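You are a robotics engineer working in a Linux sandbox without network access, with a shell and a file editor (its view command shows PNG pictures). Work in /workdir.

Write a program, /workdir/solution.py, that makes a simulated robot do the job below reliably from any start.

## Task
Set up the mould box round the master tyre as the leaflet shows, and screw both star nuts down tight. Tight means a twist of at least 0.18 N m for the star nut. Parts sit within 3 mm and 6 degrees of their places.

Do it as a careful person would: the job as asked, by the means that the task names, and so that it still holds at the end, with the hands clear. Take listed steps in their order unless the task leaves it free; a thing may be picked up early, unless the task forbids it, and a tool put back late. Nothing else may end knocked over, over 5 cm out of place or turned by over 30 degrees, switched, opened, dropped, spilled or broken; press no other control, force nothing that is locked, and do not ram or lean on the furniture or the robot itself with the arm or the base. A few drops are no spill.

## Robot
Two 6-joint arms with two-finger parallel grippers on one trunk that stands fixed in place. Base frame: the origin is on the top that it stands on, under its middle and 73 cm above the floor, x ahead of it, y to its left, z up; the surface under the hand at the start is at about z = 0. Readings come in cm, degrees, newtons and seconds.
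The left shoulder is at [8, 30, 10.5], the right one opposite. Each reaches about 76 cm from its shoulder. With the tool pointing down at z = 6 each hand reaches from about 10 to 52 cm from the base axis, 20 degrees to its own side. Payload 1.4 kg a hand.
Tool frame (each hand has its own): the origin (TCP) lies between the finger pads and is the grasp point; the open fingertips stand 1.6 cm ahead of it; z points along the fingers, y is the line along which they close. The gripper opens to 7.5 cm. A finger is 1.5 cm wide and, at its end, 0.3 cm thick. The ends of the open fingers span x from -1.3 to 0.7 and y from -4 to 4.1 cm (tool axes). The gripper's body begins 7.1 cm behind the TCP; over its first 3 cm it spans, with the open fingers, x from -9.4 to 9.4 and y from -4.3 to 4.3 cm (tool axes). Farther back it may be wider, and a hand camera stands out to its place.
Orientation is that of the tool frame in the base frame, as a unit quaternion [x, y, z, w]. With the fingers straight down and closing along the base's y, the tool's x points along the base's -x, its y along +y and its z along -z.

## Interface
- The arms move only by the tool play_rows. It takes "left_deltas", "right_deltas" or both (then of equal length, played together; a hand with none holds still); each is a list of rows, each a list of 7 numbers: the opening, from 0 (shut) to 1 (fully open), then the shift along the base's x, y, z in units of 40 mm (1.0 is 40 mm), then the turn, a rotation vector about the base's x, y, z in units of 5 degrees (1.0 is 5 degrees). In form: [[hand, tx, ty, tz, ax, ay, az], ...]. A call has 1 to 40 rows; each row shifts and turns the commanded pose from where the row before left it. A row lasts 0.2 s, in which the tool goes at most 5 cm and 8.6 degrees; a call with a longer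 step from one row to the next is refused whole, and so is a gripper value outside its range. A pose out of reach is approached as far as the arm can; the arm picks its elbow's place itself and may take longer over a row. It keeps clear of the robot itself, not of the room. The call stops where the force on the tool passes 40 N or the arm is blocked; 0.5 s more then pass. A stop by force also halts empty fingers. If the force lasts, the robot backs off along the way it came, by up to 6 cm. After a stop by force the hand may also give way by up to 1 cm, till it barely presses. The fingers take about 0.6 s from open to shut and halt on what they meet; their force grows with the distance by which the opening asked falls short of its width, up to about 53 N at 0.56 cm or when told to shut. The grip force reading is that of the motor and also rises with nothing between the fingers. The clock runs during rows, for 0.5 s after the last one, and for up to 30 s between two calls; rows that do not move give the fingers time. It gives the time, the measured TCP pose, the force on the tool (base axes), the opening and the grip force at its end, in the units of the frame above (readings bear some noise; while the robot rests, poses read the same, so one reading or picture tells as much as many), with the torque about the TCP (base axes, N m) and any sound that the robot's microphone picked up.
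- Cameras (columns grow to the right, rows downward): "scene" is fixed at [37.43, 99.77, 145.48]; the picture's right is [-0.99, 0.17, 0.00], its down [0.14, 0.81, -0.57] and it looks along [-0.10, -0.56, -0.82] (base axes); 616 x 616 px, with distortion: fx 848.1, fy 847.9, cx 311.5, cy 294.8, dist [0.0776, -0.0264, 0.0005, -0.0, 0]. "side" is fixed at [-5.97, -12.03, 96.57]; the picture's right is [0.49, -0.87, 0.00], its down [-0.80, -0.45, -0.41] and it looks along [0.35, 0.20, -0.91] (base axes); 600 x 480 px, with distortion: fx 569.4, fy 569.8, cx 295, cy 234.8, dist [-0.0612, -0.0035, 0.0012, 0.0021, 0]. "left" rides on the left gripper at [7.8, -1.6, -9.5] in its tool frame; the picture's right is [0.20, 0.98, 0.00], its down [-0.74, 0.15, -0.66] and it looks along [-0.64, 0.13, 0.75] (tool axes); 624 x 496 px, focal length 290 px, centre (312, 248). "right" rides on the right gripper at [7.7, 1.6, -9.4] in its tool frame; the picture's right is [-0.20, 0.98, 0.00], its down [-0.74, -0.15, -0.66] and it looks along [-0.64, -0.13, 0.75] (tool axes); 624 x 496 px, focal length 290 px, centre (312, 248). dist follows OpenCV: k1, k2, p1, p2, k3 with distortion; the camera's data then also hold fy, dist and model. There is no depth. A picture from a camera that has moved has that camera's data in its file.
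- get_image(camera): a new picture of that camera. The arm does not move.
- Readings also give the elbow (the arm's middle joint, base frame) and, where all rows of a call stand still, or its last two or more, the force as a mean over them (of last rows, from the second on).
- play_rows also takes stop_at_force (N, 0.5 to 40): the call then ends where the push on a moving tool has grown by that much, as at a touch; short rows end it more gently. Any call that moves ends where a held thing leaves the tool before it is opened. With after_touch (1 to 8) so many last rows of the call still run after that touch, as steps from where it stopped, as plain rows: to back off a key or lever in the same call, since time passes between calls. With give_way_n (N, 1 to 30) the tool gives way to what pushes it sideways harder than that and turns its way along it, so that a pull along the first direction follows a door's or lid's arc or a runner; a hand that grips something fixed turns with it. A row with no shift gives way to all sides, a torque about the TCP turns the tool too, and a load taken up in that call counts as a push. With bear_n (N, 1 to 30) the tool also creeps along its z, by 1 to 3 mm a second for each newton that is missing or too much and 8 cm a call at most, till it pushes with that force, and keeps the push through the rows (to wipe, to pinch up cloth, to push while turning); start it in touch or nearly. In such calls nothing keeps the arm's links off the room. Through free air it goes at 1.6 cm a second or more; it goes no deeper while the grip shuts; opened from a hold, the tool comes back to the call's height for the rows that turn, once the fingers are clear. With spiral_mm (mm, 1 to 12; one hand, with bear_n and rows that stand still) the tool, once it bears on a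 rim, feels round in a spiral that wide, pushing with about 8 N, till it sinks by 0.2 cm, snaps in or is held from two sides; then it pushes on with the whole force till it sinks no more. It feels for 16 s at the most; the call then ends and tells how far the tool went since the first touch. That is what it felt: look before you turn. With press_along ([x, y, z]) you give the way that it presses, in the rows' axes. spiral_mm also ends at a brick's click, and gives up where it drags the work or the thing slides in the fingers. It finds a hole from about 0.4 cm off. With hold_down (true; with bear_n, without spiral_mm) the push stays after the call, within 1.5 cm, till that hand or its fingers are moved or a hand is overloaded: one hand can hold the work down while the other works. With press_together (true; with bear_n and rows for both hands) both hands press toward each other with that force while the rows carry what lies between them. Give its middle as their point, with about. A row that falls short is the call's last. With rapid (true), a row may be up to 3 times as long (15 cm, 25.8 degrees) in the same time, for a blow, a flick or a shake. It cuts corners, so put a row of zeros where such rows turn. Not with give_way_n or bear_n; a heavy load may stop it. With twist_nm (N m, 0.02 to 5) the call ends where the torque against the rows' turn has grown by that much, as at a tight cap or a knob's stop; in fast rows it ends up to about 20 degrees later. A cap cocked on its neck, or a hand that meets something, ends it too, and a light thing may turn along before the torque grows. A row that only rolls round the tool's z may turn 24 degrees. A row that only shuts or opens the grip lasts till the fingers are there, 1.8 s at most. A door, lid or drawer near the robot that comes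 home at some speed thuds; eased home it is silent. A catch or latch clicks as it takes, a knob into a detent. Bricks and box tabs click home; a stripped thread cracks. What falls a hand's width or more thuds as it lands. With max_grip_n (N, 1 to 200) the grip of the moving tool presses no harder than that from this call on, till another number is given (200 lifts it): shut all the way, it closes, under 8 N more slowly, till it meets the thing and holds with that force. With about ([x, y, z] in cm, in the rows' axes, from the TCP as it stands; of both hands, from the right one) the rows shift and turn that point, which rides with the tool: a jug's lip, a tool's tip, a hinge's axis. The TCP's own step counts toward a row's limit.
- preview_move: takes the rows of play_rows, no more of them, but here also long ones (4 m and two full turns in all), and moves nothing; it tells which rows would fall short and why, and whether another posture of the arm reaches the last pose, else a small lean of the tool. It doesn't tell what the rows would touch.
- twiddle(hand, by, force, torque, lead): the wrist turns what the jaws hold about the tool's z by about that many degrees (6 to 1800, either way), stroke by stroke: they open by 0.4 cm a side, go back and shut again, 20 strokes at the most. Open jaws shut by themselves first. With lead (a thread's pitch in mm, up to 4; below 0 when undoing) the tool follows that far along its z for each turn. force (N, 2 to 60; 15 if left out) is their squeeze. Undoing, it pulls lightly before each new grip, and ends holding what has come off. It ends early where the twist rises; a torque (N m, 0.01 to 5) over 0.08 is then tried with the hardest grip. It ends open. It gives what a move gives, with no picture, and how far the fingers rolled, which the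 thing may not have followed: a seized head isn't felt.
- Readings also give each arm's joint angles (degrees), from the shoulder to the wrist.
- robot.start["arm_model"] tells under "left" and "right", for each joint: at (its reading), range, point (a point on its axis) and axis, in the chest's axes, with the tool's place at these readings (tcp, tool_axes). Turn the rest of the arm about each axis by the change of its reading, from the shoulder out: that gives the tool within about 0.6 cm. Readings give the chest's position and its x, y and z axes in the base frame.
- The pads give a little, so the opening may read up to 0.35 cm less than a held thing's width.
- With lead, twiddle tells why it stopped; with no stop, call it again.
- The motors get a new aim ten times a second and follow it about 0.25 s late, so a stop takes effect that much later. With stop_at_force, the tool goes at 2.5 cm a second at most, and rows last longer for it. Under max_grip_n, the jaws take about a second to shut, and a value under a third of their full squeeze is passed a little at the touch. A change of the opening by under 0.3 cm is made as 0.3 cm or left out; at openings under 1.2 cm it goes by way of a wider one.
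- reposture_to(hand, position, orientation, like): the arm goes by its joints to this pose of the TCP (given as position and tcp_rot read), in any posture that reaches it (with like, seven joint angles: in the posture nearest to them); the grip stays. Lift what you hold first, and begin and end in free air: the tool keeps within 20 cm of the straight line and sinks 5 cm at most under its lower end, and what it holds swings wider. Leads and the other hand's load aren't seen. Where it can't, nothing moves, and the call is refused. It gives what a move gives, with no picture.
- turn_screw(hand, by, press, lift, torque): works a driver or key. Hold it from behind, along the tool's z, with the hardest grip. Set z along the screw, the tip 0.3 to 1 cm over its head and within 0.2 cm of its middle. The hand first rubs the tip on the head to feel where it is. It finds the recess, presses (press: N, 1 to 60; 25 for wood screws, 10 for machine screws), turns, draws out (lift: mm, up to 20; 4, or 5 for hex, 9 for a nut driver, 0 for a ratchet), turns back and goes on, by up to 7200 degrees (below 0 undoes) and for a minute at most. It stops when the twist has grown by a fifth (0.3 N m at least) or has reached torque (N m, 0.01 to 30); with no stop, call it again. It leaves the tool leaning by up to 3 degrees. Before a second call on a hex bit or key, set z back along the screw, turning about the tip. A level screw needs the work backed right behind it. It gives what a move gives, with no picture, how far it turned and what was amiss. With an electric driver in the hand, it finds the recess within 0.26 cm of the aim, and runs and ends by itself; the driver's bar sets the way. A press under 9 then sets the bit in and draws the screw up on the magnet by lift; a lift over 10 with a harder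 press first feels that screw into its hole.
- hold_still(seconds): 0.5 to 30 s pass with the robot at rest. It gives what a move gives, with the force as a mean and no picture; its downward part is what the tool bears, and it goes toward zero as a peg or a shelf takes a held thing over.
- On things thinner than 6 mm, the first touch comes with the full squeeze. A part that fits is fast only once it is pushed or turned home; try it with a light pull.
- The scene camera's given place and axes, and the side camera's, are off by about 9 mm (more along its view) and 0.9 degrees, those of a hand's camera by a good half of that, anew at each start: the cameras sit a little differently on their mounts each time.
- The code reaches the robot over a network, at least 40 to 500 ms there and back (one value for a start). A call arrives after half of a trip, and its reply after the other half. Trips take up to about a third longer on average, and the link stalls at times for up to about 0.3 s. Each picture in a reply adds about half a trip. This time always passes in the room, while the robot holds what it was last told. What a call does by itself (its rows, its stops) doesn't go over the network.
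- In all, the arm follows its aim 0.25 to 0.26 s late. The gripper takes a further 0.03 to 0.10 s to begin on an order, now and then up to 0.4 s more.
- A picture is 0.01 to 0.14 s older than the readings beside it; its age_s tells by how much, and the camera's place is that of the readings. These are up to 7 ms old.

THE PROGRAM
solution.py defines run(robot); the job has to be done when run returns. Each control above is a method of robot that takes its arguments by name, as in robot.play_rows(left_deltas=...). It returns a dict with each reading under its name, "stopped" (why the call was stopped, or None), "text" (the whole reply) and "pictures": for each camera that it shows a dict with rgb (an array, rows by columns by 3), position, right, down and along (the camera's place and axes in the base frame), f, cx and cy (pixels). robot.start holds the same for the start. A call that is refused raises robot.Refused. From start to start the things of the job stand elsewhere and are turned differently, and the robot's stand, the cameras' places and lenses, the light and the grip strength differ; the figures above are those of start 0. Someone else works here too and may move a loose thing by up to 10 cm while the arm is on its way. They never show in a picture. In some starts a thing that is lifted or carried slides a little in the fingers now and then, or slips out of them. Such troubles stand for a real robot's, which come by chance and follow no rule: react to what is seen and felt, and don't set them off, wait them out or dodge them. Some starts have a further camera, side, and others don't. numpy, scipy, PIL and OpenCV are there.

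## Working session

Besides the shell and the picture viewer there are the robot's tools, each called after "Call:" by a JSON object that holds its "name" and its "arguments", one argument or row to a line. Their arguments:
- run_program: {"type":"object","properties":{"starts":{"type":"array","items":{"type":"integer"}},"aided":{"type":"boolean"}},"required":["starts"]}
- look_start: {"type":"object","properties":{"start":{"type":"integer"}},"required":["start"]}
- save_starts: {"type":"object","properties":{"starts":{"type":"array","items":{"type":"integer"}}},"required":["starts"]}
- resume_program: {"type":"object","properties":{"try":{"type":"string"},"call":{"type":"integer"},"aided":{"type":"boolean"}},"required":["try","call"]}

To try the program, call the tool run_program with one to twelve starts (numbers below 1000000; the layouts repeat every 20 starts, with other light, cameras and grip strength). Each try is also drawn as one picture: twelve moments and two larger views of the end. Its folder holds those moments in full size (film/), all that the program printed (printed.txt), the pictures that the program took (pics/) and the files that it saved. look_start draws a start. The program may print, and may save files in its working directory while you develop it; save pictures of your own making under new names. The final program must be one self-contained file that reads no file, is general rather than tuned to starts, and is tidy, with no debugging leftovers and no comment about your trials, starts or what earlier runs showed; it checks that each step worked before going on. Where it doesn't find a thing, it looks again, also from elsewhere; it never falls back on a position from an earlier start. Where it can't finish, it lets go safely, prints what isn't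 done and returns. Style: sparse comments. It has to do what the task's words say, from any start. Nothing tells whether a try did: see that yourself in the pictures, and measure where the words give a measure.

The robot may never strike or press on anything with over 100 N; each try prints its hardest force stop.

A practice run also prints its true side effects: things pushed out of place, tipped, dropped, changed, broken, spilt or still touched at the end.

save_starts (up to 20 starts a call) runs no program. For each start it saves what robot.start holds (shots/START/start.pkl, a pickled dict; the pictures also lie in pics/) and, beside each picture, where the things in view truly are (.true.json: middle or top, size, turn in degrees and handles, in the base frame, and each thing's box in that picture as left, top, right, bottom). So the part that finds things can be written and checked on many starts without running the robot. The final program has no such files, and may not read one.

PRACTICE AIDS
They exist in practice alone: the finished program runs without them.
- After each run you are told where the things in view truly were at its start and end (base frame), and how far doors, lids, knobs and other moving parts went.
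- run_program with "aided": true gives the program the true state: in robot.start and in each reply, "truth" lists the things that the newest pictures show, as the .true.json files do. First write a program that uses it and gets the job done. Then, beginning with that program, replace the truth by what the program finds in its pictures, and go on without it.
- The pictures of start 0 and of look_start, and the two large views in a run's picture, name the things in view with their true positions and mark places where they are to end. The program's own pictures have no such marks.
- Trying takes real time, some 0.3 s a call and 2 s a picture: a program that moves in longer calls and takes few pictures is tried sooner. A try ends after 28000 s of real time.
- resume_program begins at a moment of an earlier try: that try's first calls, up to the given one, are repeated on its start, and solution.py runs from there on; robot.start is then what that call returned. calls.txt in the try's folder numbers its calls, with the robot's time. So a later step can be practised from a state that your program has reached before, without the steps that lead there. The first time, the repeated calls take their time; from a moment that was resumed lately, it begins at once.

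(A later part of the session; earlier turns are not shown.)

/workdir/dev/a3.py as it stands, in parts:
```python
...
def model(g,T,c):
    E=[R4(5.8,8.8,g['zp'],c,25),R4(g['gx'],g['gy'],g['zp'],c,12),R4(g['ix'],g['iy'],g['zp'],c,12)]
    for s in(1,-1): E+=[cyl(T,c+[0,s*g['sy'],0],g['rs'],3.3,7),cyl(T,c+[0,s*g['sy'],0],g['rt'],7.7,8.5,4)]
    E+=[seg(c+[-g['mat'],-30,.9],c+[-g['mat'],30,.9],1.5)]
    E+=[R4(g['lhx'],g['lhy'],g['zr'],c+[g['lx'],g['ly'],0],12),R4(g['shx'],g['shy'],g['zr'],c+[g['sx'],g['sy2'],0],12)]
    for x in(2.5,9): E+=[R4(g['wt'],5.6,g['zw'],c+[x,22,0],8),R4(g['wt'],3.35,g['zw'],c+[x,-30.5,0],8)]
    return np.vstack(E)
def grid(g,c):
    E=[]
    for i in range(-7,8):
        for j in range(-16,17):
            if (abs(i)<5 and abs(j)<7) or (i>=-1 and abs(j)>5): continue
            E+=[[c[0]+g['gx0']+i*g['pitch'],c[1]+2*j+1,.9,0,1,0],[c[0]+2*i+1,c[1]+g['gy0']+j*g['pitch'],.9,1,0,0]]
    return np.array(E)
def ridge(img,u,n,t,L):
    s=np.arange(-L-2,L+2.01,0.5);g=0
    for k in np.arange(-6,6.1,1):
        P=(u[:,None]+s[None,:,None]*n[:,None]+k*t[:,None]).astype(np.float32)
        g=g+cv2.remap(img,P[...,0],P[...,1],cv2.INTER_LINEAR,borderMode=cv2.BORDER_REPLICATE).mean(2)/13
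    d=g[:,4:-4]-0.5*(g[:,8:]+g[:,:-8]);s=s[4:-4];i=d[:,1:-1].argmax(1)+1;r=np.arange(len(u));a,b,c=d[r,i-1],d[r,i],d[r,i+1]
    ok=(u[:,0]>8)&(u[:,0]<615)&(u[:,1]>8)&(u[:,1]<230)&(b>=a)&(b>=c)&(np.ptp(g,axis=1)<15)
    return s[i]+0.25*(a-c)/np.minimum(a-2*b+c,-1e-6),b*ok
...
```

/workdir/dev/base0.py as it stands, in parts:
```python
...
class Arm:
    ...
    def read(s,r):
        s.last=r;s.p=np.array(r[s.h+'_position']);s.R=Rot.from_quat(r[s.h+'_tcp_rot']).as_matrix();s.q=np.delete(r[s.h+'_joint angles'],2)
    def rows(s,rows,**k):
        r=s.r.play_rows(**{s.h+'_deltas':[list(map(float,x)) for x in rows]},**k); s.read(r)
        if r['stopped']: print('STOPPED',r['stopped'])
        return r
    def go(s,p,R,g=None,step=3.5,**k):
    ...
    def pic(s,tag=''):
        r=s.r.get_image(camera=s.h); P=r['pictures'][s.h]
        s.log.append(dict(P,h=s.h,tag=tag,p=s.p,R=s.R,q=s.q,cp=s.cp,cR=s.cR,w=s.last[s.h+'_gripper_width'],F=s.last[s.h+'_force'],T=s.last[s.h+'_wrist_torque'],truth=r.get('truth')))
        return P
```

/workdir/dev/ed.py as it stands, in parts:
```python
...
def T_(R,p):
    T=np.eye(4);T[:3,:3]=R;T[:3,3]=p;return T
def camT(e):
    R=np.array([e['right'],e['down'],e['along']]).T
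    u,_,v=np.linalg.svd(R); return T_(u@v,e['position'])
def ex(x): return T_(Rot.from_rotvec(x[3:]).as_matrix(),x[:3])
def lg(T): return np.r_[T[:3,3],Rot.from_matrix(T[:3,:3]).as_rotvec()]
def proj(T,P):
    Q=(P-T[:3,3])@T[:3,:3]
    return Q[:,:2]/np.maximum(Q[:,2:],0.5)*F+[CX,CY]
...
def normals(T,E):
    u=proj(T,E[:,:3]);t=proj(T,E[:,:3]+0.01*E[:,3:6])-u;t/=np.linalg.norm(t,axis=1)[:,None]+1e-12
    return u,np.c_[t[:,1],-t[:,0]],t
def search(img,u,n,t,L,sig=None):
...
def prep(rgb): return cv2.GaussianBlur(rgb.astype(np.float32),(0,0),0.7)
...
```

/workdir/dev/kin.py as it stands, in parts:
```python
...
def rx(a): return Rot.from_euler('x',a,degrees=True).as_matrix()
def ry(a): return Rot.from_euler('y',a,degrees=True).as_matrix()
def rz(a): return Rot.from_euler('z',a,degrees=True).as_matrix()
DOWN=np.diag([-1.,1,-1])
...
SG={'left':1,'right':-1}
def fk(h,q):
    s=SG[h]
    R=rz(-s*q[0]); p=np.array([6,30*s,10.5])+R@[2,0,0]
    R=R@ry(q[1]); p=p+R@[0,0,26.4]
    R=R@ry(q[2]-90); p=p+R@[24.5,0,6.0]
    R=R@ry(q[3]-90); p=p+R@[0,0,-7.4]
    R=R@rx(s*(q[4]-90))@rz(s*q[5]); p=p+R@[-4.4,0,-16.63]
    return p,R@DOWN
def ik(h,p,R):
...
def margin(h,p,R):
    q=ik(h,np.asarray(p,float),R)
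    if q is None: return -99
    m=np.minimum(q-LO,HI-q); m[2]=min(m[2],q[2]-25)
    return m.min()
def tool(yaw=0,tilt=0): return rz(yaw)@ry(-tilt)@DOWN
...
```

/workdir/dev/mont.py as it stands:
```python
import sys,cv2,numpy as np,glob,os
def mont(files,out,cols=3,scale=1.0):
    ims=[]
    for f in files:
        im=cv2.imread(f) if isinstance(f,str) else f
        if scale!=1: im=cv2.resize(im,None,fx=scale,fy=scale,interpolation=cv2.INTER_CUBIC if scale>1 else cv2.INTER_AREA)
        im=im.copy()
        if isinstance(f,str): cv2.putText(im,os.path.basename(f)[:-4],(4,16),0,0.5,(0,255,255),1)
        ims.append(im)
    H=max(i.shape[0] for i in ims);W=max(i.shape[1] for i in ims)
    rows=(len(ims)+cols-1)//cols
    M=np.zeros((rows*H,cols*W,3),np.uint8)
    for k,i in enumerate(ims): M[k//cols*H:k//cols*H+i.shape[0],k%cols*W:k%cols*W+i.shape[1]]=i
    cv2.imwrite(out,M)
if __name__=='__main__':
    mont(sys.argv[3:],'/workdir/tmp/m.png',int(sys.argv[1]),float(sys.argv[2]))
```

```bash
cd /workdir/dev; cat > a4.py <<'E'
from a3 import *
from kin import *
g=dict(G,gx=4.035,gy=5.635,ix=3.37,iy=4.97,sy=7.2,rs=0.29,rt=0.3,lhx=5.27,lhy=7.02,shx=5.28,shy=4.38,zr=2.68,zw=5.65)
def refine(e,T,c,Ls=(4,3,2,1.5)):
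    img=prep(e['rgb'])
    for L in Ls:
        E=model(g,T,c);u,n,t=normals(T,E);off,st=search(img,u,n,t,L);ok=(st>5)&(u[:,1]<260)
        E2=grid(g,c);u2,n2,t2=normals(T,E2);off2,st2=ridge(img,u2,n2,t2,L);ok=np.r_[ok,st2>1]
        P=np.r_[E,E2][ok,:3];m=np.r_[u+n*off[:,None],u2+n2*off2[:,None]][ok];n=np.r_[n,n2][ok]
        r=least_squares(lambda x:((proj(T@ex(x),P)-m)*n).sum(1),np.zeros(6),loss='cauchy',f_scale=L/6,max_nfev=12)
        T=T@ex(r.x)
    return T,np.mean(abs(r.fun)<0.5)
if __name__=='__main__':
 for name in('005_start25','005_start3'):
    D=pickle.load(open(f'/workdir/tmp/{name}.pkl','rb'));O=[]
    for i,e in enumerate(D['log']):
        if 'T' in e and isinstance(e['T'],np.ndarray) and e['T'].shape==(4,4):
            T,f=refine(e,T_(np.eye(3),[0,0,0.3])@e['T'],D['c'])
            O.append(dict({k:v for k,v in e.items() if k not in('rgb','truth')},T=T,f=f,q0=D['log'][i-1]['q']))
    print(np.round([e['f'] for e in O],2))
    pickle.dump(O,open(f'/workdir/tmp/{name}_T.pkl','wb'))
E
python3 a4.py > /dev/null; cat > a5.py <<'E'
from ed import *
from kin import *
import pickle
def frames(h,q):
    s=SG[h];out=[]
    p=np.array([6,30*s,10.5]);out.append((p,np.array([0,0,-s])));R=rz(-s*q[0]); p=p+R@[2,0,0]
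    out.append((p,R[:,1]));R=R@ry(q[1]); p=p+R@[0,0,26.4]
    out.append((p,R[:,1]));R=R@ry(q[2]-90); p=p+R@[24.5,0,6.0]
    out.append((p,R[:,1]));R=R@ry(q[3]-90); p=p+R@[0,0,-7.4]
    out.append((p,s*R[:,0]));R=R@rx(s*(q[4]-90));out.append((p,s*R[:,2]));R=R@rz(s*q[5])
    return out,p+R@[-4.4,0,-16.63],R@DOWN
def grav(h,q):
    fr,p,R=frames(h,q)
    ms=[(1,(fr[1][0]+fr[2][0])/2,1.2),(2,(fr[2][0]+fr[3][0])/2,0.9),(3,(fr[3][0]+fr[4][0])/2,0.45),(4,fr[4][0],0.4),(5,p+R@[3,0,-9],0.6)]
    return np.array([sum(np.cross(c-fr[j][0],[0,0,-9.81*m])@fr[j][1] for k,c,m in ms if k>=j)/100 for j in range(6)])
if __name__=='__main__':
 for name in('005_start25','005_start3'):
  O=pickle.load(open(f'/workdir/tmp/{name}_T.pkl','rb'))
  for h in('left','right'):
    V=[e for e in O if e['h']==h and e['f']>0.5 and e['tag']=='cal']
    X0=np.linalg.inv(T_(V[0]['R'],V[0]['p']))@camT(V[0])
    for e in V: e['qq']=ik(h,e['p'],e['R']);e['tau']=grav(h,e['q'])
    for mode in('off','off+grav','off+grav+back','off+grav+back+base','off+gain+grav+back'):
        def res(x):
            out=[]
            for e in V:
                q=e['q']+x[:6]
                if 'grav' in mode: q=q+x[12:18]*e['tau']
                if 'back' in mode: q=q-x[18:24]*np.sign(e['q']-e['q0'])
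                if 'gain' in mode: q=q+x[24:30]*(e['q']-[40,20,80,60,90,0])/100
                p,R=fk(h,q);T=T_(R,p)@X0@ex(x[6:12]*[1,1,1,.01745,.01745,.01745])
                if 'base' in mode: T=ex(x[30:36]*[1,1,1,.01745,.01745,.01745])@T
                d=lg(np.linalg.inv(T@np.linalg.inv(X0))@e['T']@np.linalg.inv(X0));out.append(d*[1,1,1,57.3/3,57.3/3,57.3/3])
            return np.r_[np.ravel(out),x*0.02]
        r=least_squares(res,np.zeros(36),loss='soft_l1',f_scale=0.2);E=r.fun[:-36].reshape(-1,6)
        print(name,h,len(V),mode,'rms',1.48*np.median(abs(E),0)*[1,1,1,3,3,3]); 
        if 'back' in mode or mode=='off': print('    ',*[r.x[i:i+6] for i in range(0,36,6) if abs(r.x[i:i+6]).max()>1e-3])
E
python3 a5.py
```

```text
005_start25 left 26 off rms [0.18 0.15 0.18 0.26 0.16 0.09]
     [-1.75  1.81 -1.13  2.63 -0.8   0.59] [ 0.34  0.16  0.01  0.46  0.14 -0.77]
005_start25 left 26 off+grav rms [0.15 0.16 0.06 0.3  0.14 0.08]
005_start25 left 26 off+grav+back rms [0.12 0.12 0.06 0.24 0.16 0.11]
     [-1.75  2.86 -3.86  2.92 -0.85  0.57] [ 0.32  0.13 -0.01  0.27  0.15 -0.72] [ 0.   -0.13  0.52 -0.81 -0.28 -0.7 ] [ 0.15 -0.04 -0.16 -0.07  0.02  0.02]
005_start25 left 26 off+grav+back+base rms [0.07 0.06 0.04 0.08 0.1  0.1 ]
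     [-0.57  0.8  -0.41  3.02 -1.16  1.21] [ 0.21  0.25 -0.13  0.36  0.77 -0.98] [-0.   -0.03  0.07 -0.05  0.25 -0.37] [ 0.12  0.01 -0.07 -0.04  0.05  0.02] [ 1.2   0.31 -0.59  0.14 -0.42 -0.02]
005_start25 left 26 off+gain+grav+back rms [0.09 0.09 0.06 0.2  0.16 0.12]
     [-1.78  3.18 -1.36  2.76 -0.87  0.57] [ 0.34  0.17 -0.05  0.23  0.16 -0.71] [ 0.   -0.16 -0.02 -0.61 -0.29 -1.09] [ 0.11 -0.01 -0.11 -0.06  0.04  0.04] [-1.23  1.04  1.63  0.85 -0.01  0.01]
005_start25 right 26 off rms [0.08 0.13 0.11 0.17 0.25 0.19]
     [ 0.08 -0.65  1.48 -1.48 -1.37 -0.  ] [ 0.03 -0.27 -0.29 -0.23 -0.6  -0.54]
005_start25 right 26 off+grav rms [0.09 0.08 0.11 0.14 0.18 0.18]
005_start25 right 26 off+grav+back rms [0.09 0.06 0.11 0.15 0.15 0.14]
     [ 0.1  -0.86  7.6  -2.18 -1.41 -0.  ] [ 0.03 -0.13 -0.42 -0.09 -0.67 -0.6 ] [-0.    0.01 -1.18  1.01  0.83 -0.05] [0.09 0.11 0.05 0.01 0.06 0.01]
005_start25 right 26 off+grav+back+base rms [0.05 0.03 0.03 0.08 0.06 0.14]
     [-0.27  0.59 -1.22 -0.93 -2.19 -0.21] [-0.12 -0.15 -0.26  0.04 -0.23 -0.44] [ 0.    0.03  0.16  0.17  0.41 -0.62] [ 0.11  0.01 -0.03 -0.01  0.05  0.02] [-0.24 -0.25 -0.49 -0.5  -0.92 -0.43]
005_start25 right 26 off+gain+grav+back rms [0.07 0.03 0.1  0.11 0.23 0.13]
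     [-0.07 -0.21  3.65 -1.06 -1.38  0.  ] [ 0.03 -0.36 -0.12 -0.3  -0.62 -0.54] [-0.   -0.09 -0.5   0.3  -0.06  1.8 ] [ 0.14  0.07 -0.02 -0.02  0.08  0.01] [ 1.9   0.78 -1.36 -1.97 -0.26  0.21]
005_start3 left 25 off rms [0.26 0.15 0.24 0.46 0.68 0.17]
     [-0.8   1.91 -2.88  3.46  1.69 -0.75] [ 0.05  0.04  1.28 -0.    0.01  0.98]
005_start3 left 25 off+grav rms [0.28 0.14 0.19 0.32 0.75 0.31]
005_start3 left 25 off+grav+back rms [0.12 0.11 0.24 0.41 0.68 0.22]
     [-0.86  3.69  2.7   3.22  1.61 -0.86] [-0.06  0.27  1.09 -0.64 -0.03  1.11] [-0.   -0.23 -1.11  0.17 -1.5  -3.26] [ 0.23 -0.19 -0.09  0.2   0.02  0.14]
005_start3 left 25 off+grav+back+base rms [0.21 0.13 0.16 0.35 0.65 0.34]
     [-0.03  1.63  8.35 -0.67  2.15 -0.62] [-0.2   0.03  1.45 -1.05  0.17  1.02] [ 0.   -0.24 -1.41  0.06 -2.9  -2.43] [ 0.18 -0.12 -0.05  0.16 -0.02  0.08] [-0.19  0.57  1.87  1.12  1.95  0.23]
005_start3 left 25 off+gain+grav+back rms [0.19 0.19 0.27 0.38 0.49 0.29]
     [-0.78  3.63  0.58  3.42  1.33 -0.9 ] [-0.14  0.63  1.07 -1.81 -0.17  1.07] [-0.   -0.22 -0.46 -1.   -4.26 -3.43] [ 0.19 -0.22 -0.17  0.26 -0.03  0.2 ] [-2.81 -2.84 -4.04 -2.24 -4.89  0.46]
005_start3 right 26 off rms [0.15 0.13 0.19 0.3  0.28 0.28]
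     [ 0.61 -1.04  2.24 -2.75 -1.55 -0.54] [-0.37 -0.28 -0.86 -0.22  0.03 -0.59]
005_start3 right 26 off+grav rms [0.17 0.09 0.16 0.28 0.31 0.27]
005_start3 right 26 off+grav+back rms [0.14 0.09 0.15 0.23 0.28 0.22]
     [ 0.6  -1.22  7.58 -3.04 -1.6  -0.54] [-0.34 -0.17 -0.91 -0.34 -0.01 -0.64] [-0.    0.02 -1.05  0.55  0.01 -0.2 ] [-0.    0.27  0.33  0.27  0.1  -0.11]
005_start3 right 26 off+grav+back+base rms [0.05 0.05 0.05 0.13 0.19 0.13]
     [-0.07  2.13 -1.38 -1.93 -2.69 -0.78] [-0.51 -0.51 -0.52  0.14  0.47 -0.49] [ 0.   -0.03  0.19  0.12  0.57 -0.64] [ 0.09 -0.02 -0.06 -0.03  0.12 -0.  ] [-0.27 -0.57 -0.06  0.03 -1.85 -0.27]
005_start3 right 26 off+gain+grav+back rms [0.11 0.09 0.13 0.17 0.33 0.22]
     [ 0.34 -1.31  2.71 -1.65 -1.58 -0.55] [-0.34 -0.46 -0.54 -0.59  0.08 -0.57] [ 0.    0.01 -0.17  0.04 -0.87  2.04] [ 0.08  0.19  0.19  0.19  0.07 -0.14] [ 2.68 -0.5  -2.24 -2.54 -0.54  0.35]
```

```bash
cd /workdir; cat > solution.py <<'E'
import sys; sys.path.insert(0,'/workdir/dev')
from base0 import *
def jgo(A,p,R):
    q0=ik(A.h,A.cp,A.cR);q1=ik(A.h,np.array(p,float),R)
    if q1 is None or margin(A.h,p,R)<1: print('no',A.h,p);return False
    n=max(1,int(np.ceil(abs(q1-q0).max()/3.5)));rows=[]
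    for t in np.arange(1,n+1)/n:
        P,Q=fk(A.h,q0+(q1-q0)*t)
        rows.append([A.g,*((P-A.cp)/4),*(Rot.from_matrix(Q@A.cR.T).as_rotvec(degrees=True)/5)]);A.cp,A.cR=P,Q
    for i in range(0,n,40): A.rows(rows[i:i+40])
    if np.linalg.norm(A.p-A.cp)>1: print('short',A.h,A.p,A.cp);A.cp=A.p.copy();A.cR=A.R.copy()
    return True
def aim(h,target,dist,az,el,row=0.42):
    s=SG[h];d=np.array([-0.64,0.13*s,0.75])-row*np.array([-0.74,0.15*s,-0.66]);d/=np.linalg.norm(d)
    R=tool(az,90-el-np.degrees(np.arctan2(-d[0],d[2])))
    return np.array(target)-R@d*dist-R@[7.8,-1.6*s,-9.5],R
def run(robot):
    log=[]; L=Arm(robot,'left',log); R=Arm(robot,'right',log)
    c=np.array([t['centre'] for t in robot.start['truth'] if t['name']=='mould base plate'][0]); c[2]=0
    def snap():
        R.pic('carve'); log[-1].update(lp=np.array(R.last['left_position']),lR=Rot.from_quat(R.last['left_tcp_rot']).as_matrix(),lw=R.last['left_gripper_width'])
    L.go([34,28,17],tool(0,15));R.go([34,-28,17],tool(0,15))
    R.g=0
    for tgt,dist,az,el in(([30,8,16],24,85,5),([30,8,16],24,55,5),([30,8,16],24,80,35)):
        if not jgo(R,*aim('right',tgt,dist,az,el)): continue
        for yaw,tilt in((0,0),(-30,0),(-60,0),(-90,0),(-120,0),(-148,0),(-90,45),(-90,-40),(0,50),(30,5),(70,5)):
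            if jgo(L,[30,9,13],tool(yaw,tilt)): snap()
    jgo(L,[30,28,17],tool(0,15))
    R.g=1
    for t in robot.start['truth']:
        A=R if t['centre'][1]<-5 else L
        if t['name'] in('master tyre','pouring bar','star nut') and t['centre'][0]<45:
            for az,el,d in((0,80,19),(60,65,17),(100,65,17),(-30,60,18)):
                p,Q=aim(A.h,t['centre'],d,-az*SG[A.h],el)
                if p[2]>7 and jgo(A,p+[0,0,4],Q): jgo(A,p,Q); A.pic(t['name']); jgo(A,p+[0,0,4],Q)
            jgo(A,[30,28*SG[A.h],17],tool(0,15))
    pickle.dump(dict(log=log,c=c),open('log.pkl','wb'))
E
```

```text
(no output)
```

Call:
{"name": "run_program", "arguments": {
  "starts": [25],
  "aided": true
}}

```text
start 25: the program ran to its end; ended at 181 s after 109 calls; force stops 0; side effects: none; picture: runs/006_start25/film.png
truly, at the start (base frame, cm): master tyre middle [23.3, 0.8, 1.8], turned 48.0 degrees; long mould wall middle [38.7, 27.3, 3.3], turned -90.0 degrees; short mould wall middle [38.7, -25.2, 3.3], turned -90.0 degrees; long mould wall middle [45.2, 27.3, 3.3], turned -90.0 degrees; short mould wall middle [45.2, -25.2, 3.3], turned -90.0 degrees; pouring bar middle [37.3, -13.2, 3.1], turned 34.0 degrees; star nut middle [27.9, -32.2, 1.7], turned -170.0 degrees; star nut middle [51.9, -28.0, 1.7], turned -124.0 degrees; mould base plate middle [36.2, 5.3, 4.9], turned -90.0 degrees; mould project board middle [36.2, 5.3, 1.4], turned -90.0 degrees; yellow resin bottle middle [67.7, -37.7, 6.3], turned -98.0 degrees; teal resin bottle middle [64.7, -47.2, 6.3], turned -118.0 degrees; mould leaflet middle [62.2, 5.3, 13.3], turned -90.0 degrees; silicone tub middle [64.7, 54.3, 5.0], turned -76.0 degrees
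truly, at the end (base frame, cm): master tyre middle [23.3, 0.8, 1.8], turned 48.0 degrees; long mould wall middle [38.7, 27.3, 3.3], turned -90.0 degrees; short mould wall middle [38.7, -25.2, 3.3], turned -90.0 degrees; long mould wall middle [45.2, 27.3, 3.3], turned -90.0 degrees; short mould wall middle [45.2, -25.2, 3.3], turned -90.0 degrees; pouring bar middle [37.3, -13.2, 3.1], turned 34.0 degrees; star nut middle [27.9, -32.2, 1.7], turned -170.0 degrees; star nut middle [51.9, -28.0, 1.7], turned -124.0 degrees; mould base plate middle [36.2, 5.3, 4.9], turned -90.0 degrees; mould project board middle [36.2, 5.3, 1.4], turned -90.0 degrees; mould leaflet middle [62.2, 5.3, 13.3], turned -90.0 degrees; yellow resin bottle middle [67.7, -37.7, 6.3], turned -98.0 degrees; teal resin bottle middle [64.7, -47.2, 6.3], turned -118.0 degrees
no left [30, 9, 13]
no left [30, 9, 13]
no left [30, 9, 13]
short left [29.05 10.21 10.91] [30.  9. 13.]
no left [26.45109069  1.22210465 14.00806906]
short left [30.36  9.64 15.24] [24.65439396 -0.45369188 12.73481918]
short left [30.34  9.61 15.24] [24.65439396 -0.45369188  8.73481918]
short left [30.34  9.61 15.24] [24.65439396 -0.45369188 12.73481918]
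short left [30.3   9.59 15.26] [23.53166836 -1.03097135 12.73481918]
short left [30.3   9.59 15.26] [23.53166836 -1.03097135  8.73481918]
short left [30.3   9.59 15.26] [23.53166836 -1.03097135 12.73481918]
short left [30.3   9.59 15.26] [23.6232658   1.54562714 13.72643882]
short left [30.3   9.59 15.26] [23.6232658   1.54562714  9.72643882]
short left [30.3   9.59 15.26] [23.6232658   1.54562714 13.72643882]
no right [ 40.45109069 -13.62210465  15.30806906]
```

```bash
cd /workdir; python3 - <<'E'
import sys; sys.path.insert(0,'dev')
import pickle,cv2,numpy as np
from mont import mont
D=pickle.load(open('runs/006_start25/log.pkl','rb'))
L=[e for e in D['log'] if e['tag']=='carve']
print(len(L),[e['tag'] for e in D['log'][len(L):]])
mont([L[i]['rgb'][:350,60:560,::-1] for i in (0,1,3,5,6,7,8,10,13,16,22,25)],'tmp/m.png',4,1)
mont([e['rgb'][:260,160:460,::-1] for e in D['log'][len(L):] if e['h']=='right'],'tmp/m2.png',4,1.6)
E
```

```text
30 ['master tyre', 'master tyre', 'master tyre', 'pouring bar', 'pouring bar', 'pouring bar', 'star nut', 'star nut', 'star nut', 'star nut']
```

View /workdir/tmp/m.png

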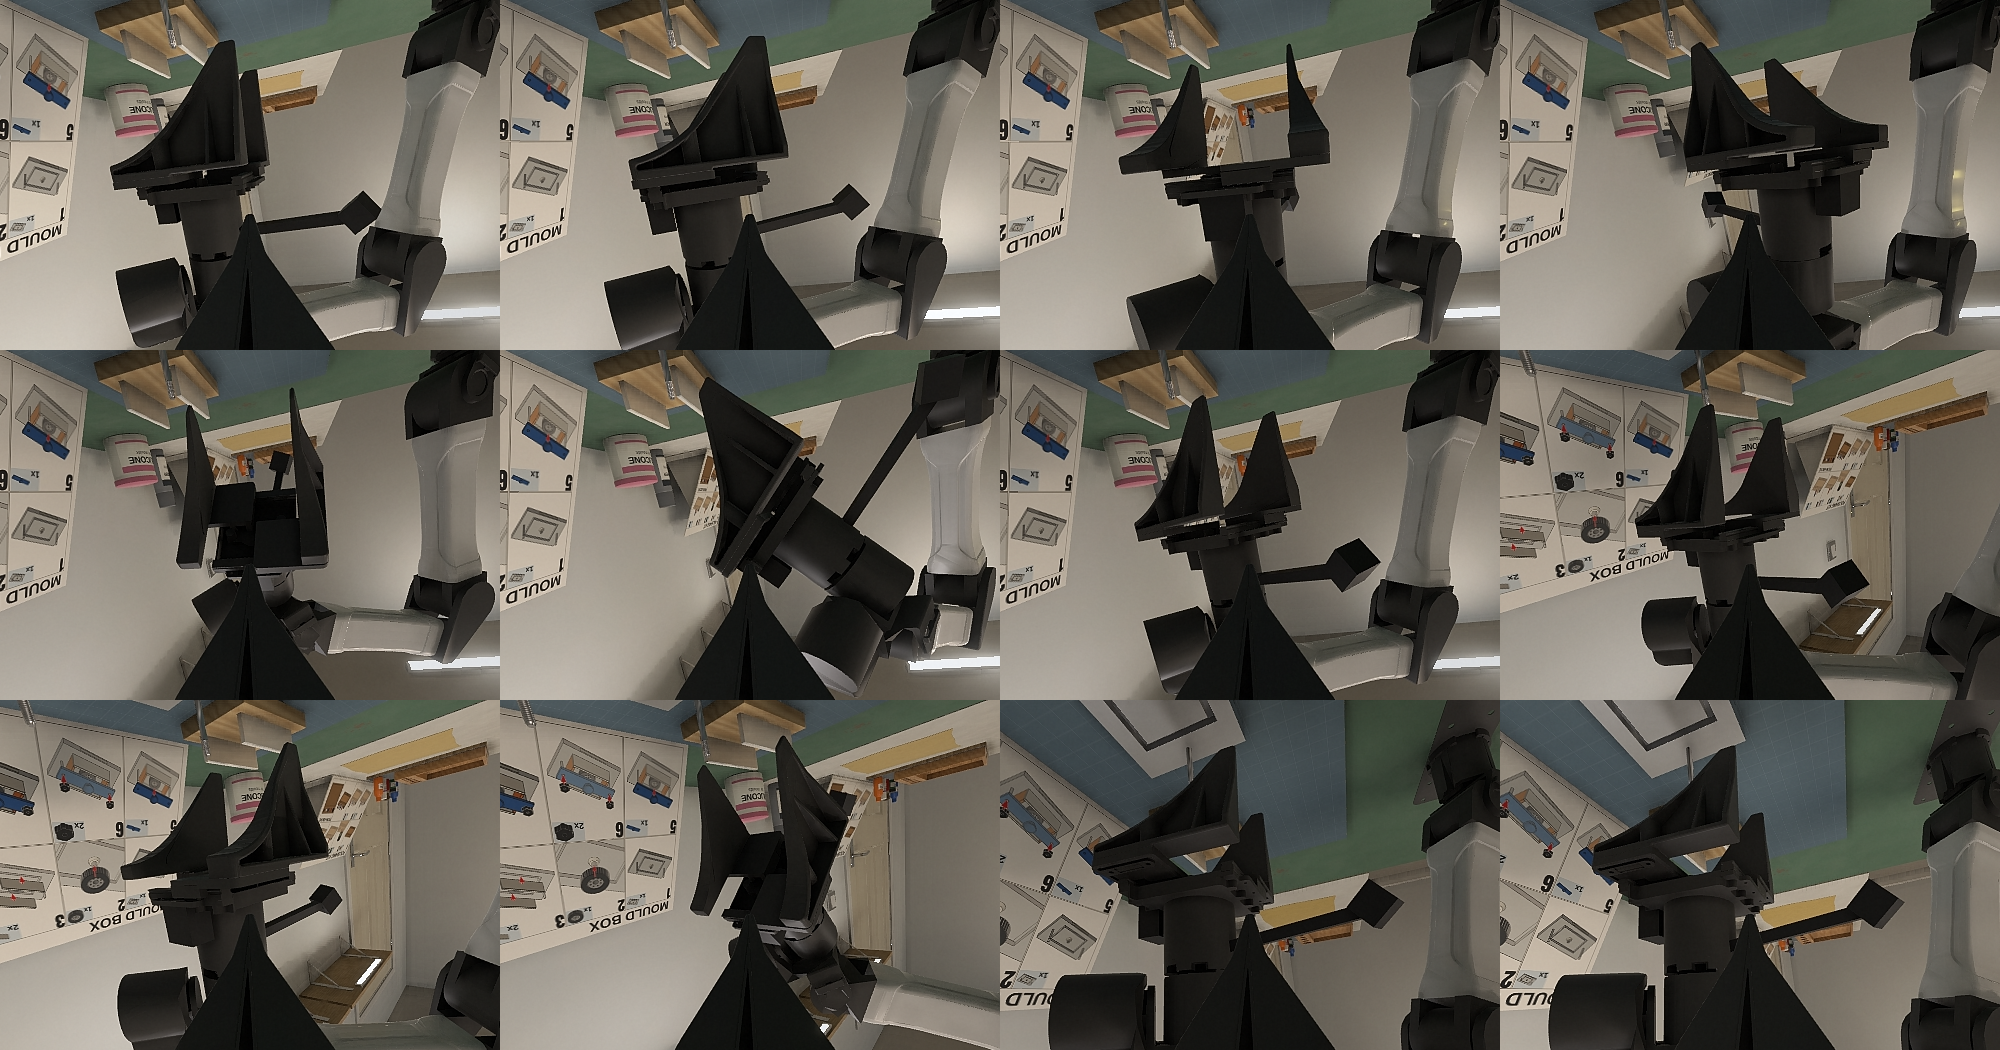

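View /workdir/tmp/m2.png

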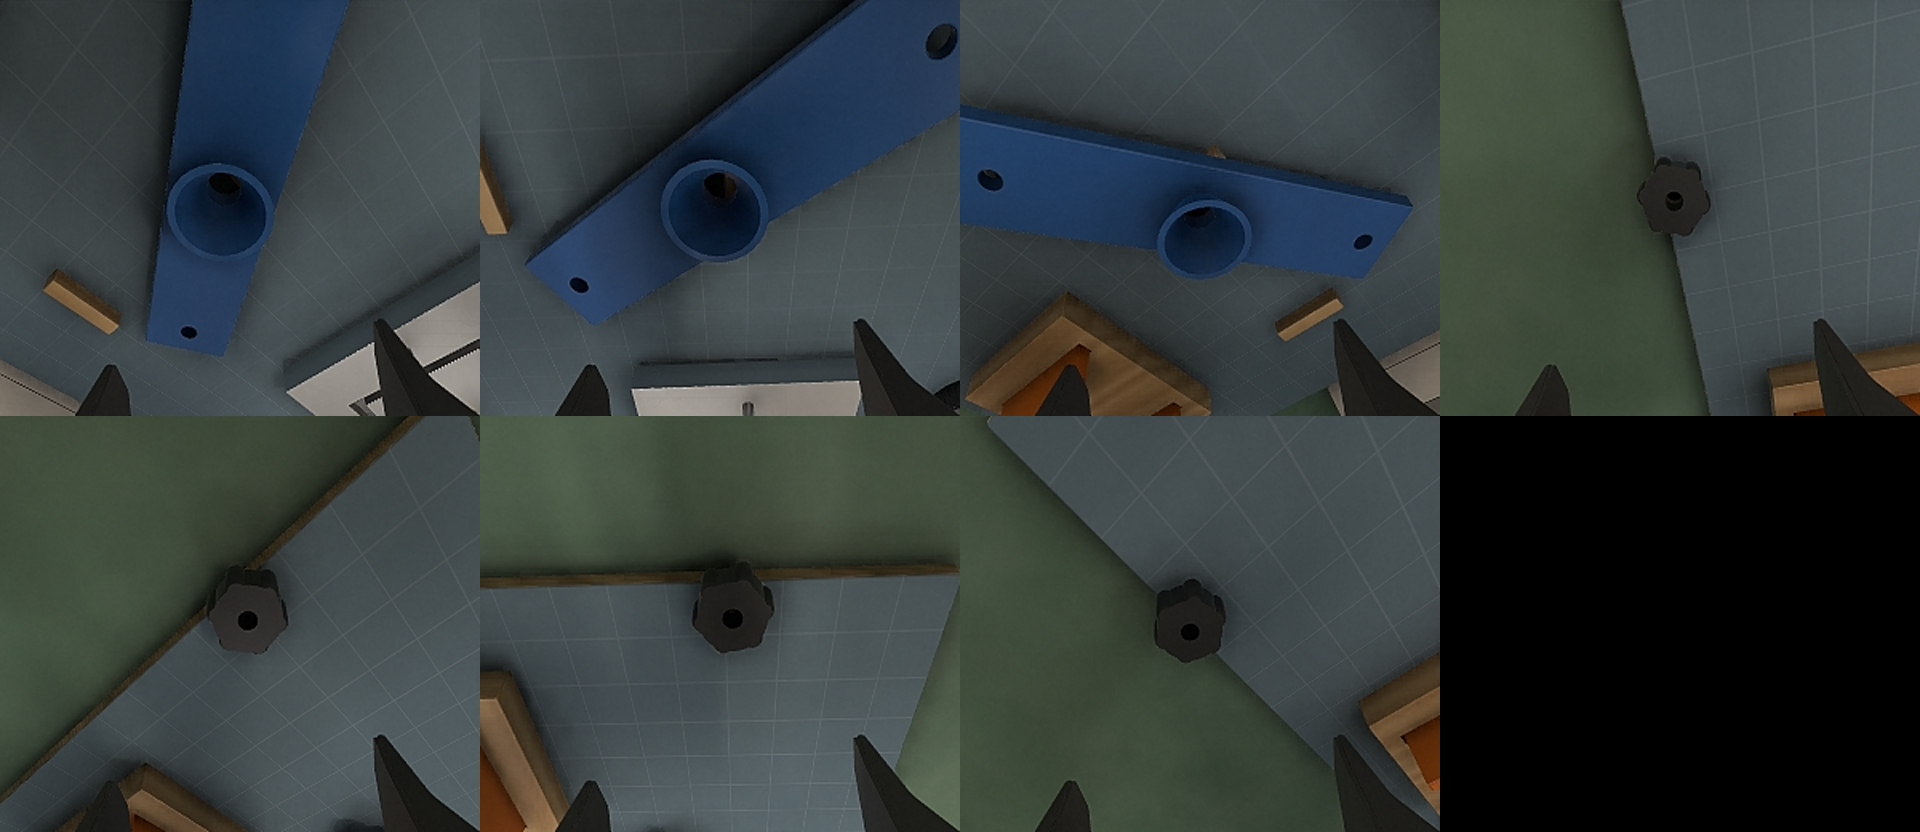

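```bash
cd /workdir/dev; cat > a6.py <<'E'
from a5 import *
S6=np.array([1,1,1,.01745,.01745,.01745])
def calib(name,h):
    O=pickle.load(open(f'/workdir/tmp/{name}_T.pkl','rb'))
    V=[e for e in O if e['h']==h and e['f']>0.5 and e['tag']=='cal']
    X0=np.linalg.inv(T_(V[0]['R'],V[0]['p']))@camT(V[0])
    def toolT(x,p,R):
        p,R=fk(h,ik(h,p,R)+x[:6]);return ex(x[12:18]*S6)@T_(R,p)
    def res(x):
        out=[lg(np.linalg.inv(toolT(x,e['p'],e['R'])@X0@ex(x[6:12]*S6)@np.linalg.inv(X0))@e['T']@np.linalg.inv(X0))/S6/[.07,.07,.07,.15,.15,.15] for e in V]
        return np.r_[np.ravel(out),x/np.r_[[2]*6,[.3]*3,[.4]*3,[1]*6]]
    r=least_squares(res,np.zeros(18),loss='soft_l1');x=r.x
    print(h,x,np.std(r.fun[:-18].reshape(-1,6),0))
    return (lambda p,R:toolT(x,p,R)),X0@ex(x[6:12]*S6),X0
if __name__=='__main__':
    fl,Xl,_=calib('005_start25','left');fr,Xr,_=calib('005_start25','right')
    D=pickle.load(open('/workdir/runs/006_start25/log.pkl','rb'))
    V=[e for e in D['log'] if e['tag']=='carve']
    res=0.1
    xs,ys,zs=np.arange(-13,12,res),np.arange(-8,8,res),np.arange(-19,3,res)
    P=np.stack(np.meshgrid(xs,ys,zs,indexing='ij'),-1).reshape(-1,3).astype(np.float32);cnt=np.zeros(len(P),np.uint8)
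    for e in V:
        T=np.linalg.inv(fl(e['lp'],e['lR']))@fr(e['p'],e['R'])@Xr
        im=e['rgb'].astype(float);free=(im.max(2)>75)|(im[...,1]-im[...,0]>12)
        u=proj(T.astype(np.float32),P).round().astype(int);ok=(u[:,0]>=0)&(u[:,0]<624)&(u[:,1]>=0)&(u[:,1]<496)
        cnt[ok]+=free[u[ok,1],u[ok,0]]
    O=(cnt<=2).reshape(len(xs),len(ys),len(zs))
    for z in np.r_[np.arange(1.8,-7.5,-0.5),np.arange(-8,-19,-1)]:
        k=int(round((z+19)/res));s=''
        for nm,m in(('y+',(ys>1)[None]&(xs<4)[:,None]),('y-',(ys<-1)[None]&(xs<4)[:,None]),('cam',(xs>4)[:,None]&(ys<9)[None])):
            i,j=np.nonzero(O[:,:,k]&m)
            if len(i): s+=f' {nm} x[{xs[i.min()]:.1f},{xs[i.max()]:.1f}] y[{ys[j.min()]:.1f},{ys[j.max()]:.1f}]'
        print(round(z,1),s)
    ims=[O.sum(1).T,O.sum(0).T]
    ims=[cv2.resize(np.clip(i*3+(i>0)*80,0,255).astype(np.uint8),None,fx=3,fy=3,interpolation=0) for i in ims]
    sl=np.hstack([cv2.resize(O[:,:,int(round((z+19)/res))].astype(np.uint8)*255,None,fx=1.5,fy=1.5,interpolation=0) for z in(0,-2,-4,-6,-8)])
    top=np.hstack(ims);M=np.zeros((top.shape[0]+sl.shape[0],max(top.shape[1],sl.shape[1])),np.uint8);M[:len(top),:top.shape[1]]=top;M[len(top):,:sl.shape[1]]=sl
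    cv2.imwrite('/workdir/tmp/m.png',M)
E
python3 a6.py
```

```text
left [-0.7  -0.14  0.85  2.71 -1.27  2.38  0.46  0.16 -0.    0.31  0.02 -0.22  1.34  0.34 -0.51  0.39 -0.43 -0.22] [1.1  6.97 3.6  5.47 2.69 1.  ]
right [-0.39  0.34  0.01 -1.24 -2.06 -0.46 -0.07 -0.2  -0.16 -0.07 -0.35 -0.27 -0.41 -0.27 -0.31 -0.68 -0.56 -0.34] [0.61 0.85 0.54 0.61 0.5  1.09]
1.8  y- x[-11.5,-2.0] y[-7.8,-1.0] cam x[5.2,10.8] y[-3.9,7.9]
1.3  y+ x[-11.1,-10.5] y[1.1,2.1] y- x[-10.4,-2.6] y[-8.0,-1.0] cam x[6.4,10.2] y[-1.3,7.9]
0.8  y+ x[-12.4,-10.6] y[1.1,2.7] y- x[-10.7,-1.5] y[-8.0,-1.0] cam x[6.4,10.0] y[-7.3,7.9]
0.3  y+ x[-12.0,-9.9] y[1.1,2.6] y- x[-10.5,-6.2] y[-8.0,-1.0] cam x[6.8,6.9] y[0.4,0.6]
-0.2  y+ x[-11.7,-4.1] y[1.1,2.2] y- x[-6.9,-1.3] y[-8.0,-7.2]
-0.7  y+ x[-11.8,-8.7] y[1.1,2.4] y- x[-8.9,0.5] y[-7.5,-1.0]
-1.2  y+ x[-12.2,-8.0] y[1.1,2.5] y- x[-10.8,0.5] y[-7.0,-1.0]
-1.7  y+ x[-9.9,-7.3] y[1.1,2.6] y- x[-4.7,-4.5] y[-6.7,-6.7]
-2.2  y+ x[-8.5,-6.9] y[1.1,2.4] y- x[-4.4,-4.4] y[-6.3,-6.3] cam x[6.7,7.1] y[-3.8,6.3]
-2.7  y+ x[-8.8,-4.4] y[1.1,2.5] y- x[-4.0,0.2] y[-7.2,-4.6]
-3.2  y+ x[-9.1,-3.2] y[1.1,2.6] y- x[-4.0,2.4] y[-6.9,-3.3] cam x[5.7,6.5] y[6.3,6.5]
-3.7  y+ x[-9.1,-2.8] y[1.1,2.6] y- x[-2.9,3.9] y[-6.2,-2.5] cam x[4.2,6.8] y[-4.2,-2.2]
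-4.2  y+ x[-7.7,-2.1] y[1.1,2.4] y- x[-4.1,2.0] y[-6.7,-3.0] cam x[4.2,4.9] y[-1.6,-1.1]
-4.7  y+ x[-7.9,-1.8] y[1.6,7.6] y- x[-4.3,1.7] y[-6.7,-3.0]
-5.2  y+ x[-7.8,-7.3] y[2.8,4.1] y- x[-4.0,3.9] y[-7.9,-2.8]
-5.7  y+ x[-6.5,-6.4] y[3.4,3.4] y- x[-3.0,2.5] y[-7.1,-1.3] cam x[4.2,4.7] y[-7.7,-4.8]
-6.2  y+ x[-4.9,-4.8] y[4.9,5.0] y- x[-4.9,1.9] y[-7.7,-1.2]
-6.7  y+ x[-7.2,0.3] y[1.1,2.1] y- x[-5.3,1.3] y[-7.4,-1.1]
-7.2  y+ x[-2.8,0.8] y[1.1,2.0] y- x[-5.8,2.3] y[-5.6,-1.0]
-8.0  y+ x[-0.6,-0.5] y[1.2,1.3] y- x[-8.5,-2.8] y[-6.8,-1.0]
-9.0  y- x[-8.8,-2.7] y[-6.3,-1.0]
-10.0  y- x[-6.3,-2.7] y[-3.8,-1.0]
-11.0  y+ x[-7.0,-6.8] y[5.3,5.3] y- x[-4.1,-2.0] y[-4.1,-1.0]
-12.0  y- x[-7.2,0.3] y[-5.2,-1.0]
-13.0  y+ x[-6.3,-2.7] y[1.1,1.5] y- x[-7.5,1.1] y[-4.5,-1.0]
-14.0  y+ x[-9.3,-4.9] y[1.1,1.6] y- x[-8.4,1.0] y[-5.2,-1.0]
-15.0  y- x[-9.8,-2.3] y[-5.1,-1.0]
-16.0  y- x[-11.8,-2.1] y[-7.4,-1.0]
-17.0  y+ x[-6.5,-4.2] y[3.1,3.9] y- x[-13.0,-1.7] y[-7.9,-1.0]
-18.0  y+ x[-12.2,-3.4] y[1.1,6.0] y- x[-13.0,-1.2] y[-8.0,-1.0]
```

View /workdir/tmp/m.png

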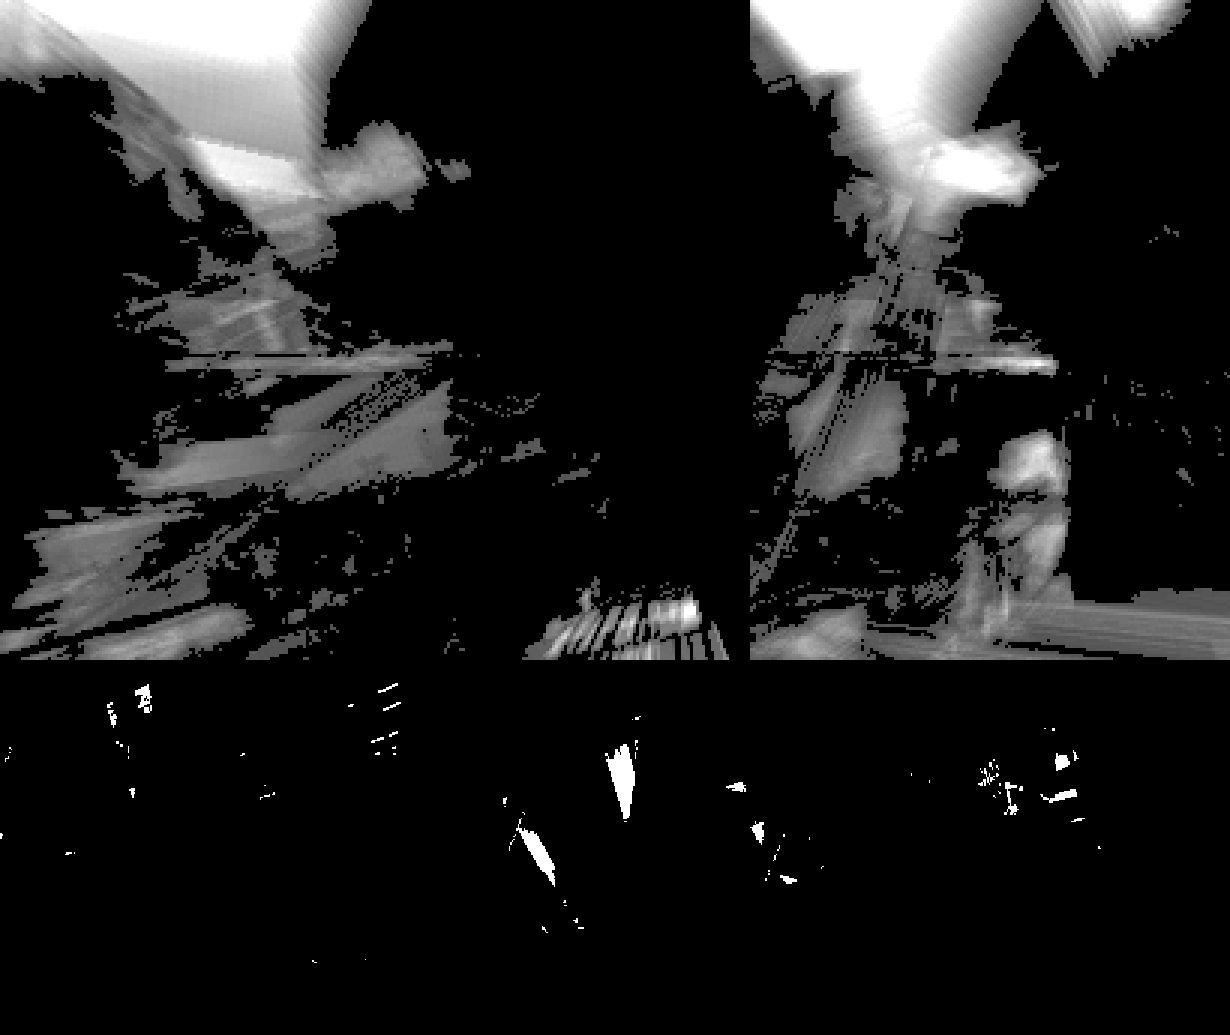

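```bash
cd /workdir; python3 - <<'E'
s=open('solution.py').read()
s=s.replace("lp=np.array(R.last['left_position']),lR=Rot.from_quat(R.last['left_tcp_rot']).as_matrix(),lw=R.last['left_gripper_width']","lp=L.p,lR=L.R")
s=s.replace("for tgt,dist,az,el in(([30,8,16],24,85,5),([30,8,16],24,55,5),([30,8,16],24,80,35)):","for tgt,dist,az,el in(([30,8,16],24,85,5),([30,8,14],24,85,-5),([30,8,16],24,55,5)) if c[0]>35 and c[1]<10 else ():")
s=s.replace("jgo(L,[30,9,13],tool(yaw,tilt))","jgo(L,[30,10,13],tool(yaw,tilt))")
s=s.replace("(-148,0),","(-135,0),(-75,0),(-105,0),").replace("    jgo(L,[30,28,17],tool(0,15))\n","    jgo(L,[30,28,17],tool(0,15));jgo(R,[30,-28,17],tool(0,15))\n")
s=s.replace("and t['centre'][0]<45:","and (t['centre'][0]<45 or t['tilt']>45):")
s=s.replace("for az,el,d in((0,80,19),(60,65,17),(100,65,17),(-30,60,18)):","for az,el,d in((0,75,19),(60,65,17),(100,65,17),(-30,60,18),(0,45,17),(50,40,18),(-40,40,18)):")
s=s.replace("if p[2]>7 and jgo","if p[2]>(7 if t['centre'][0]<45 else 4) and (t['centre'][0]<45 or az<70) and jgo")
open('solution.py','w').write(s)
E
```

```text
(no output)
```

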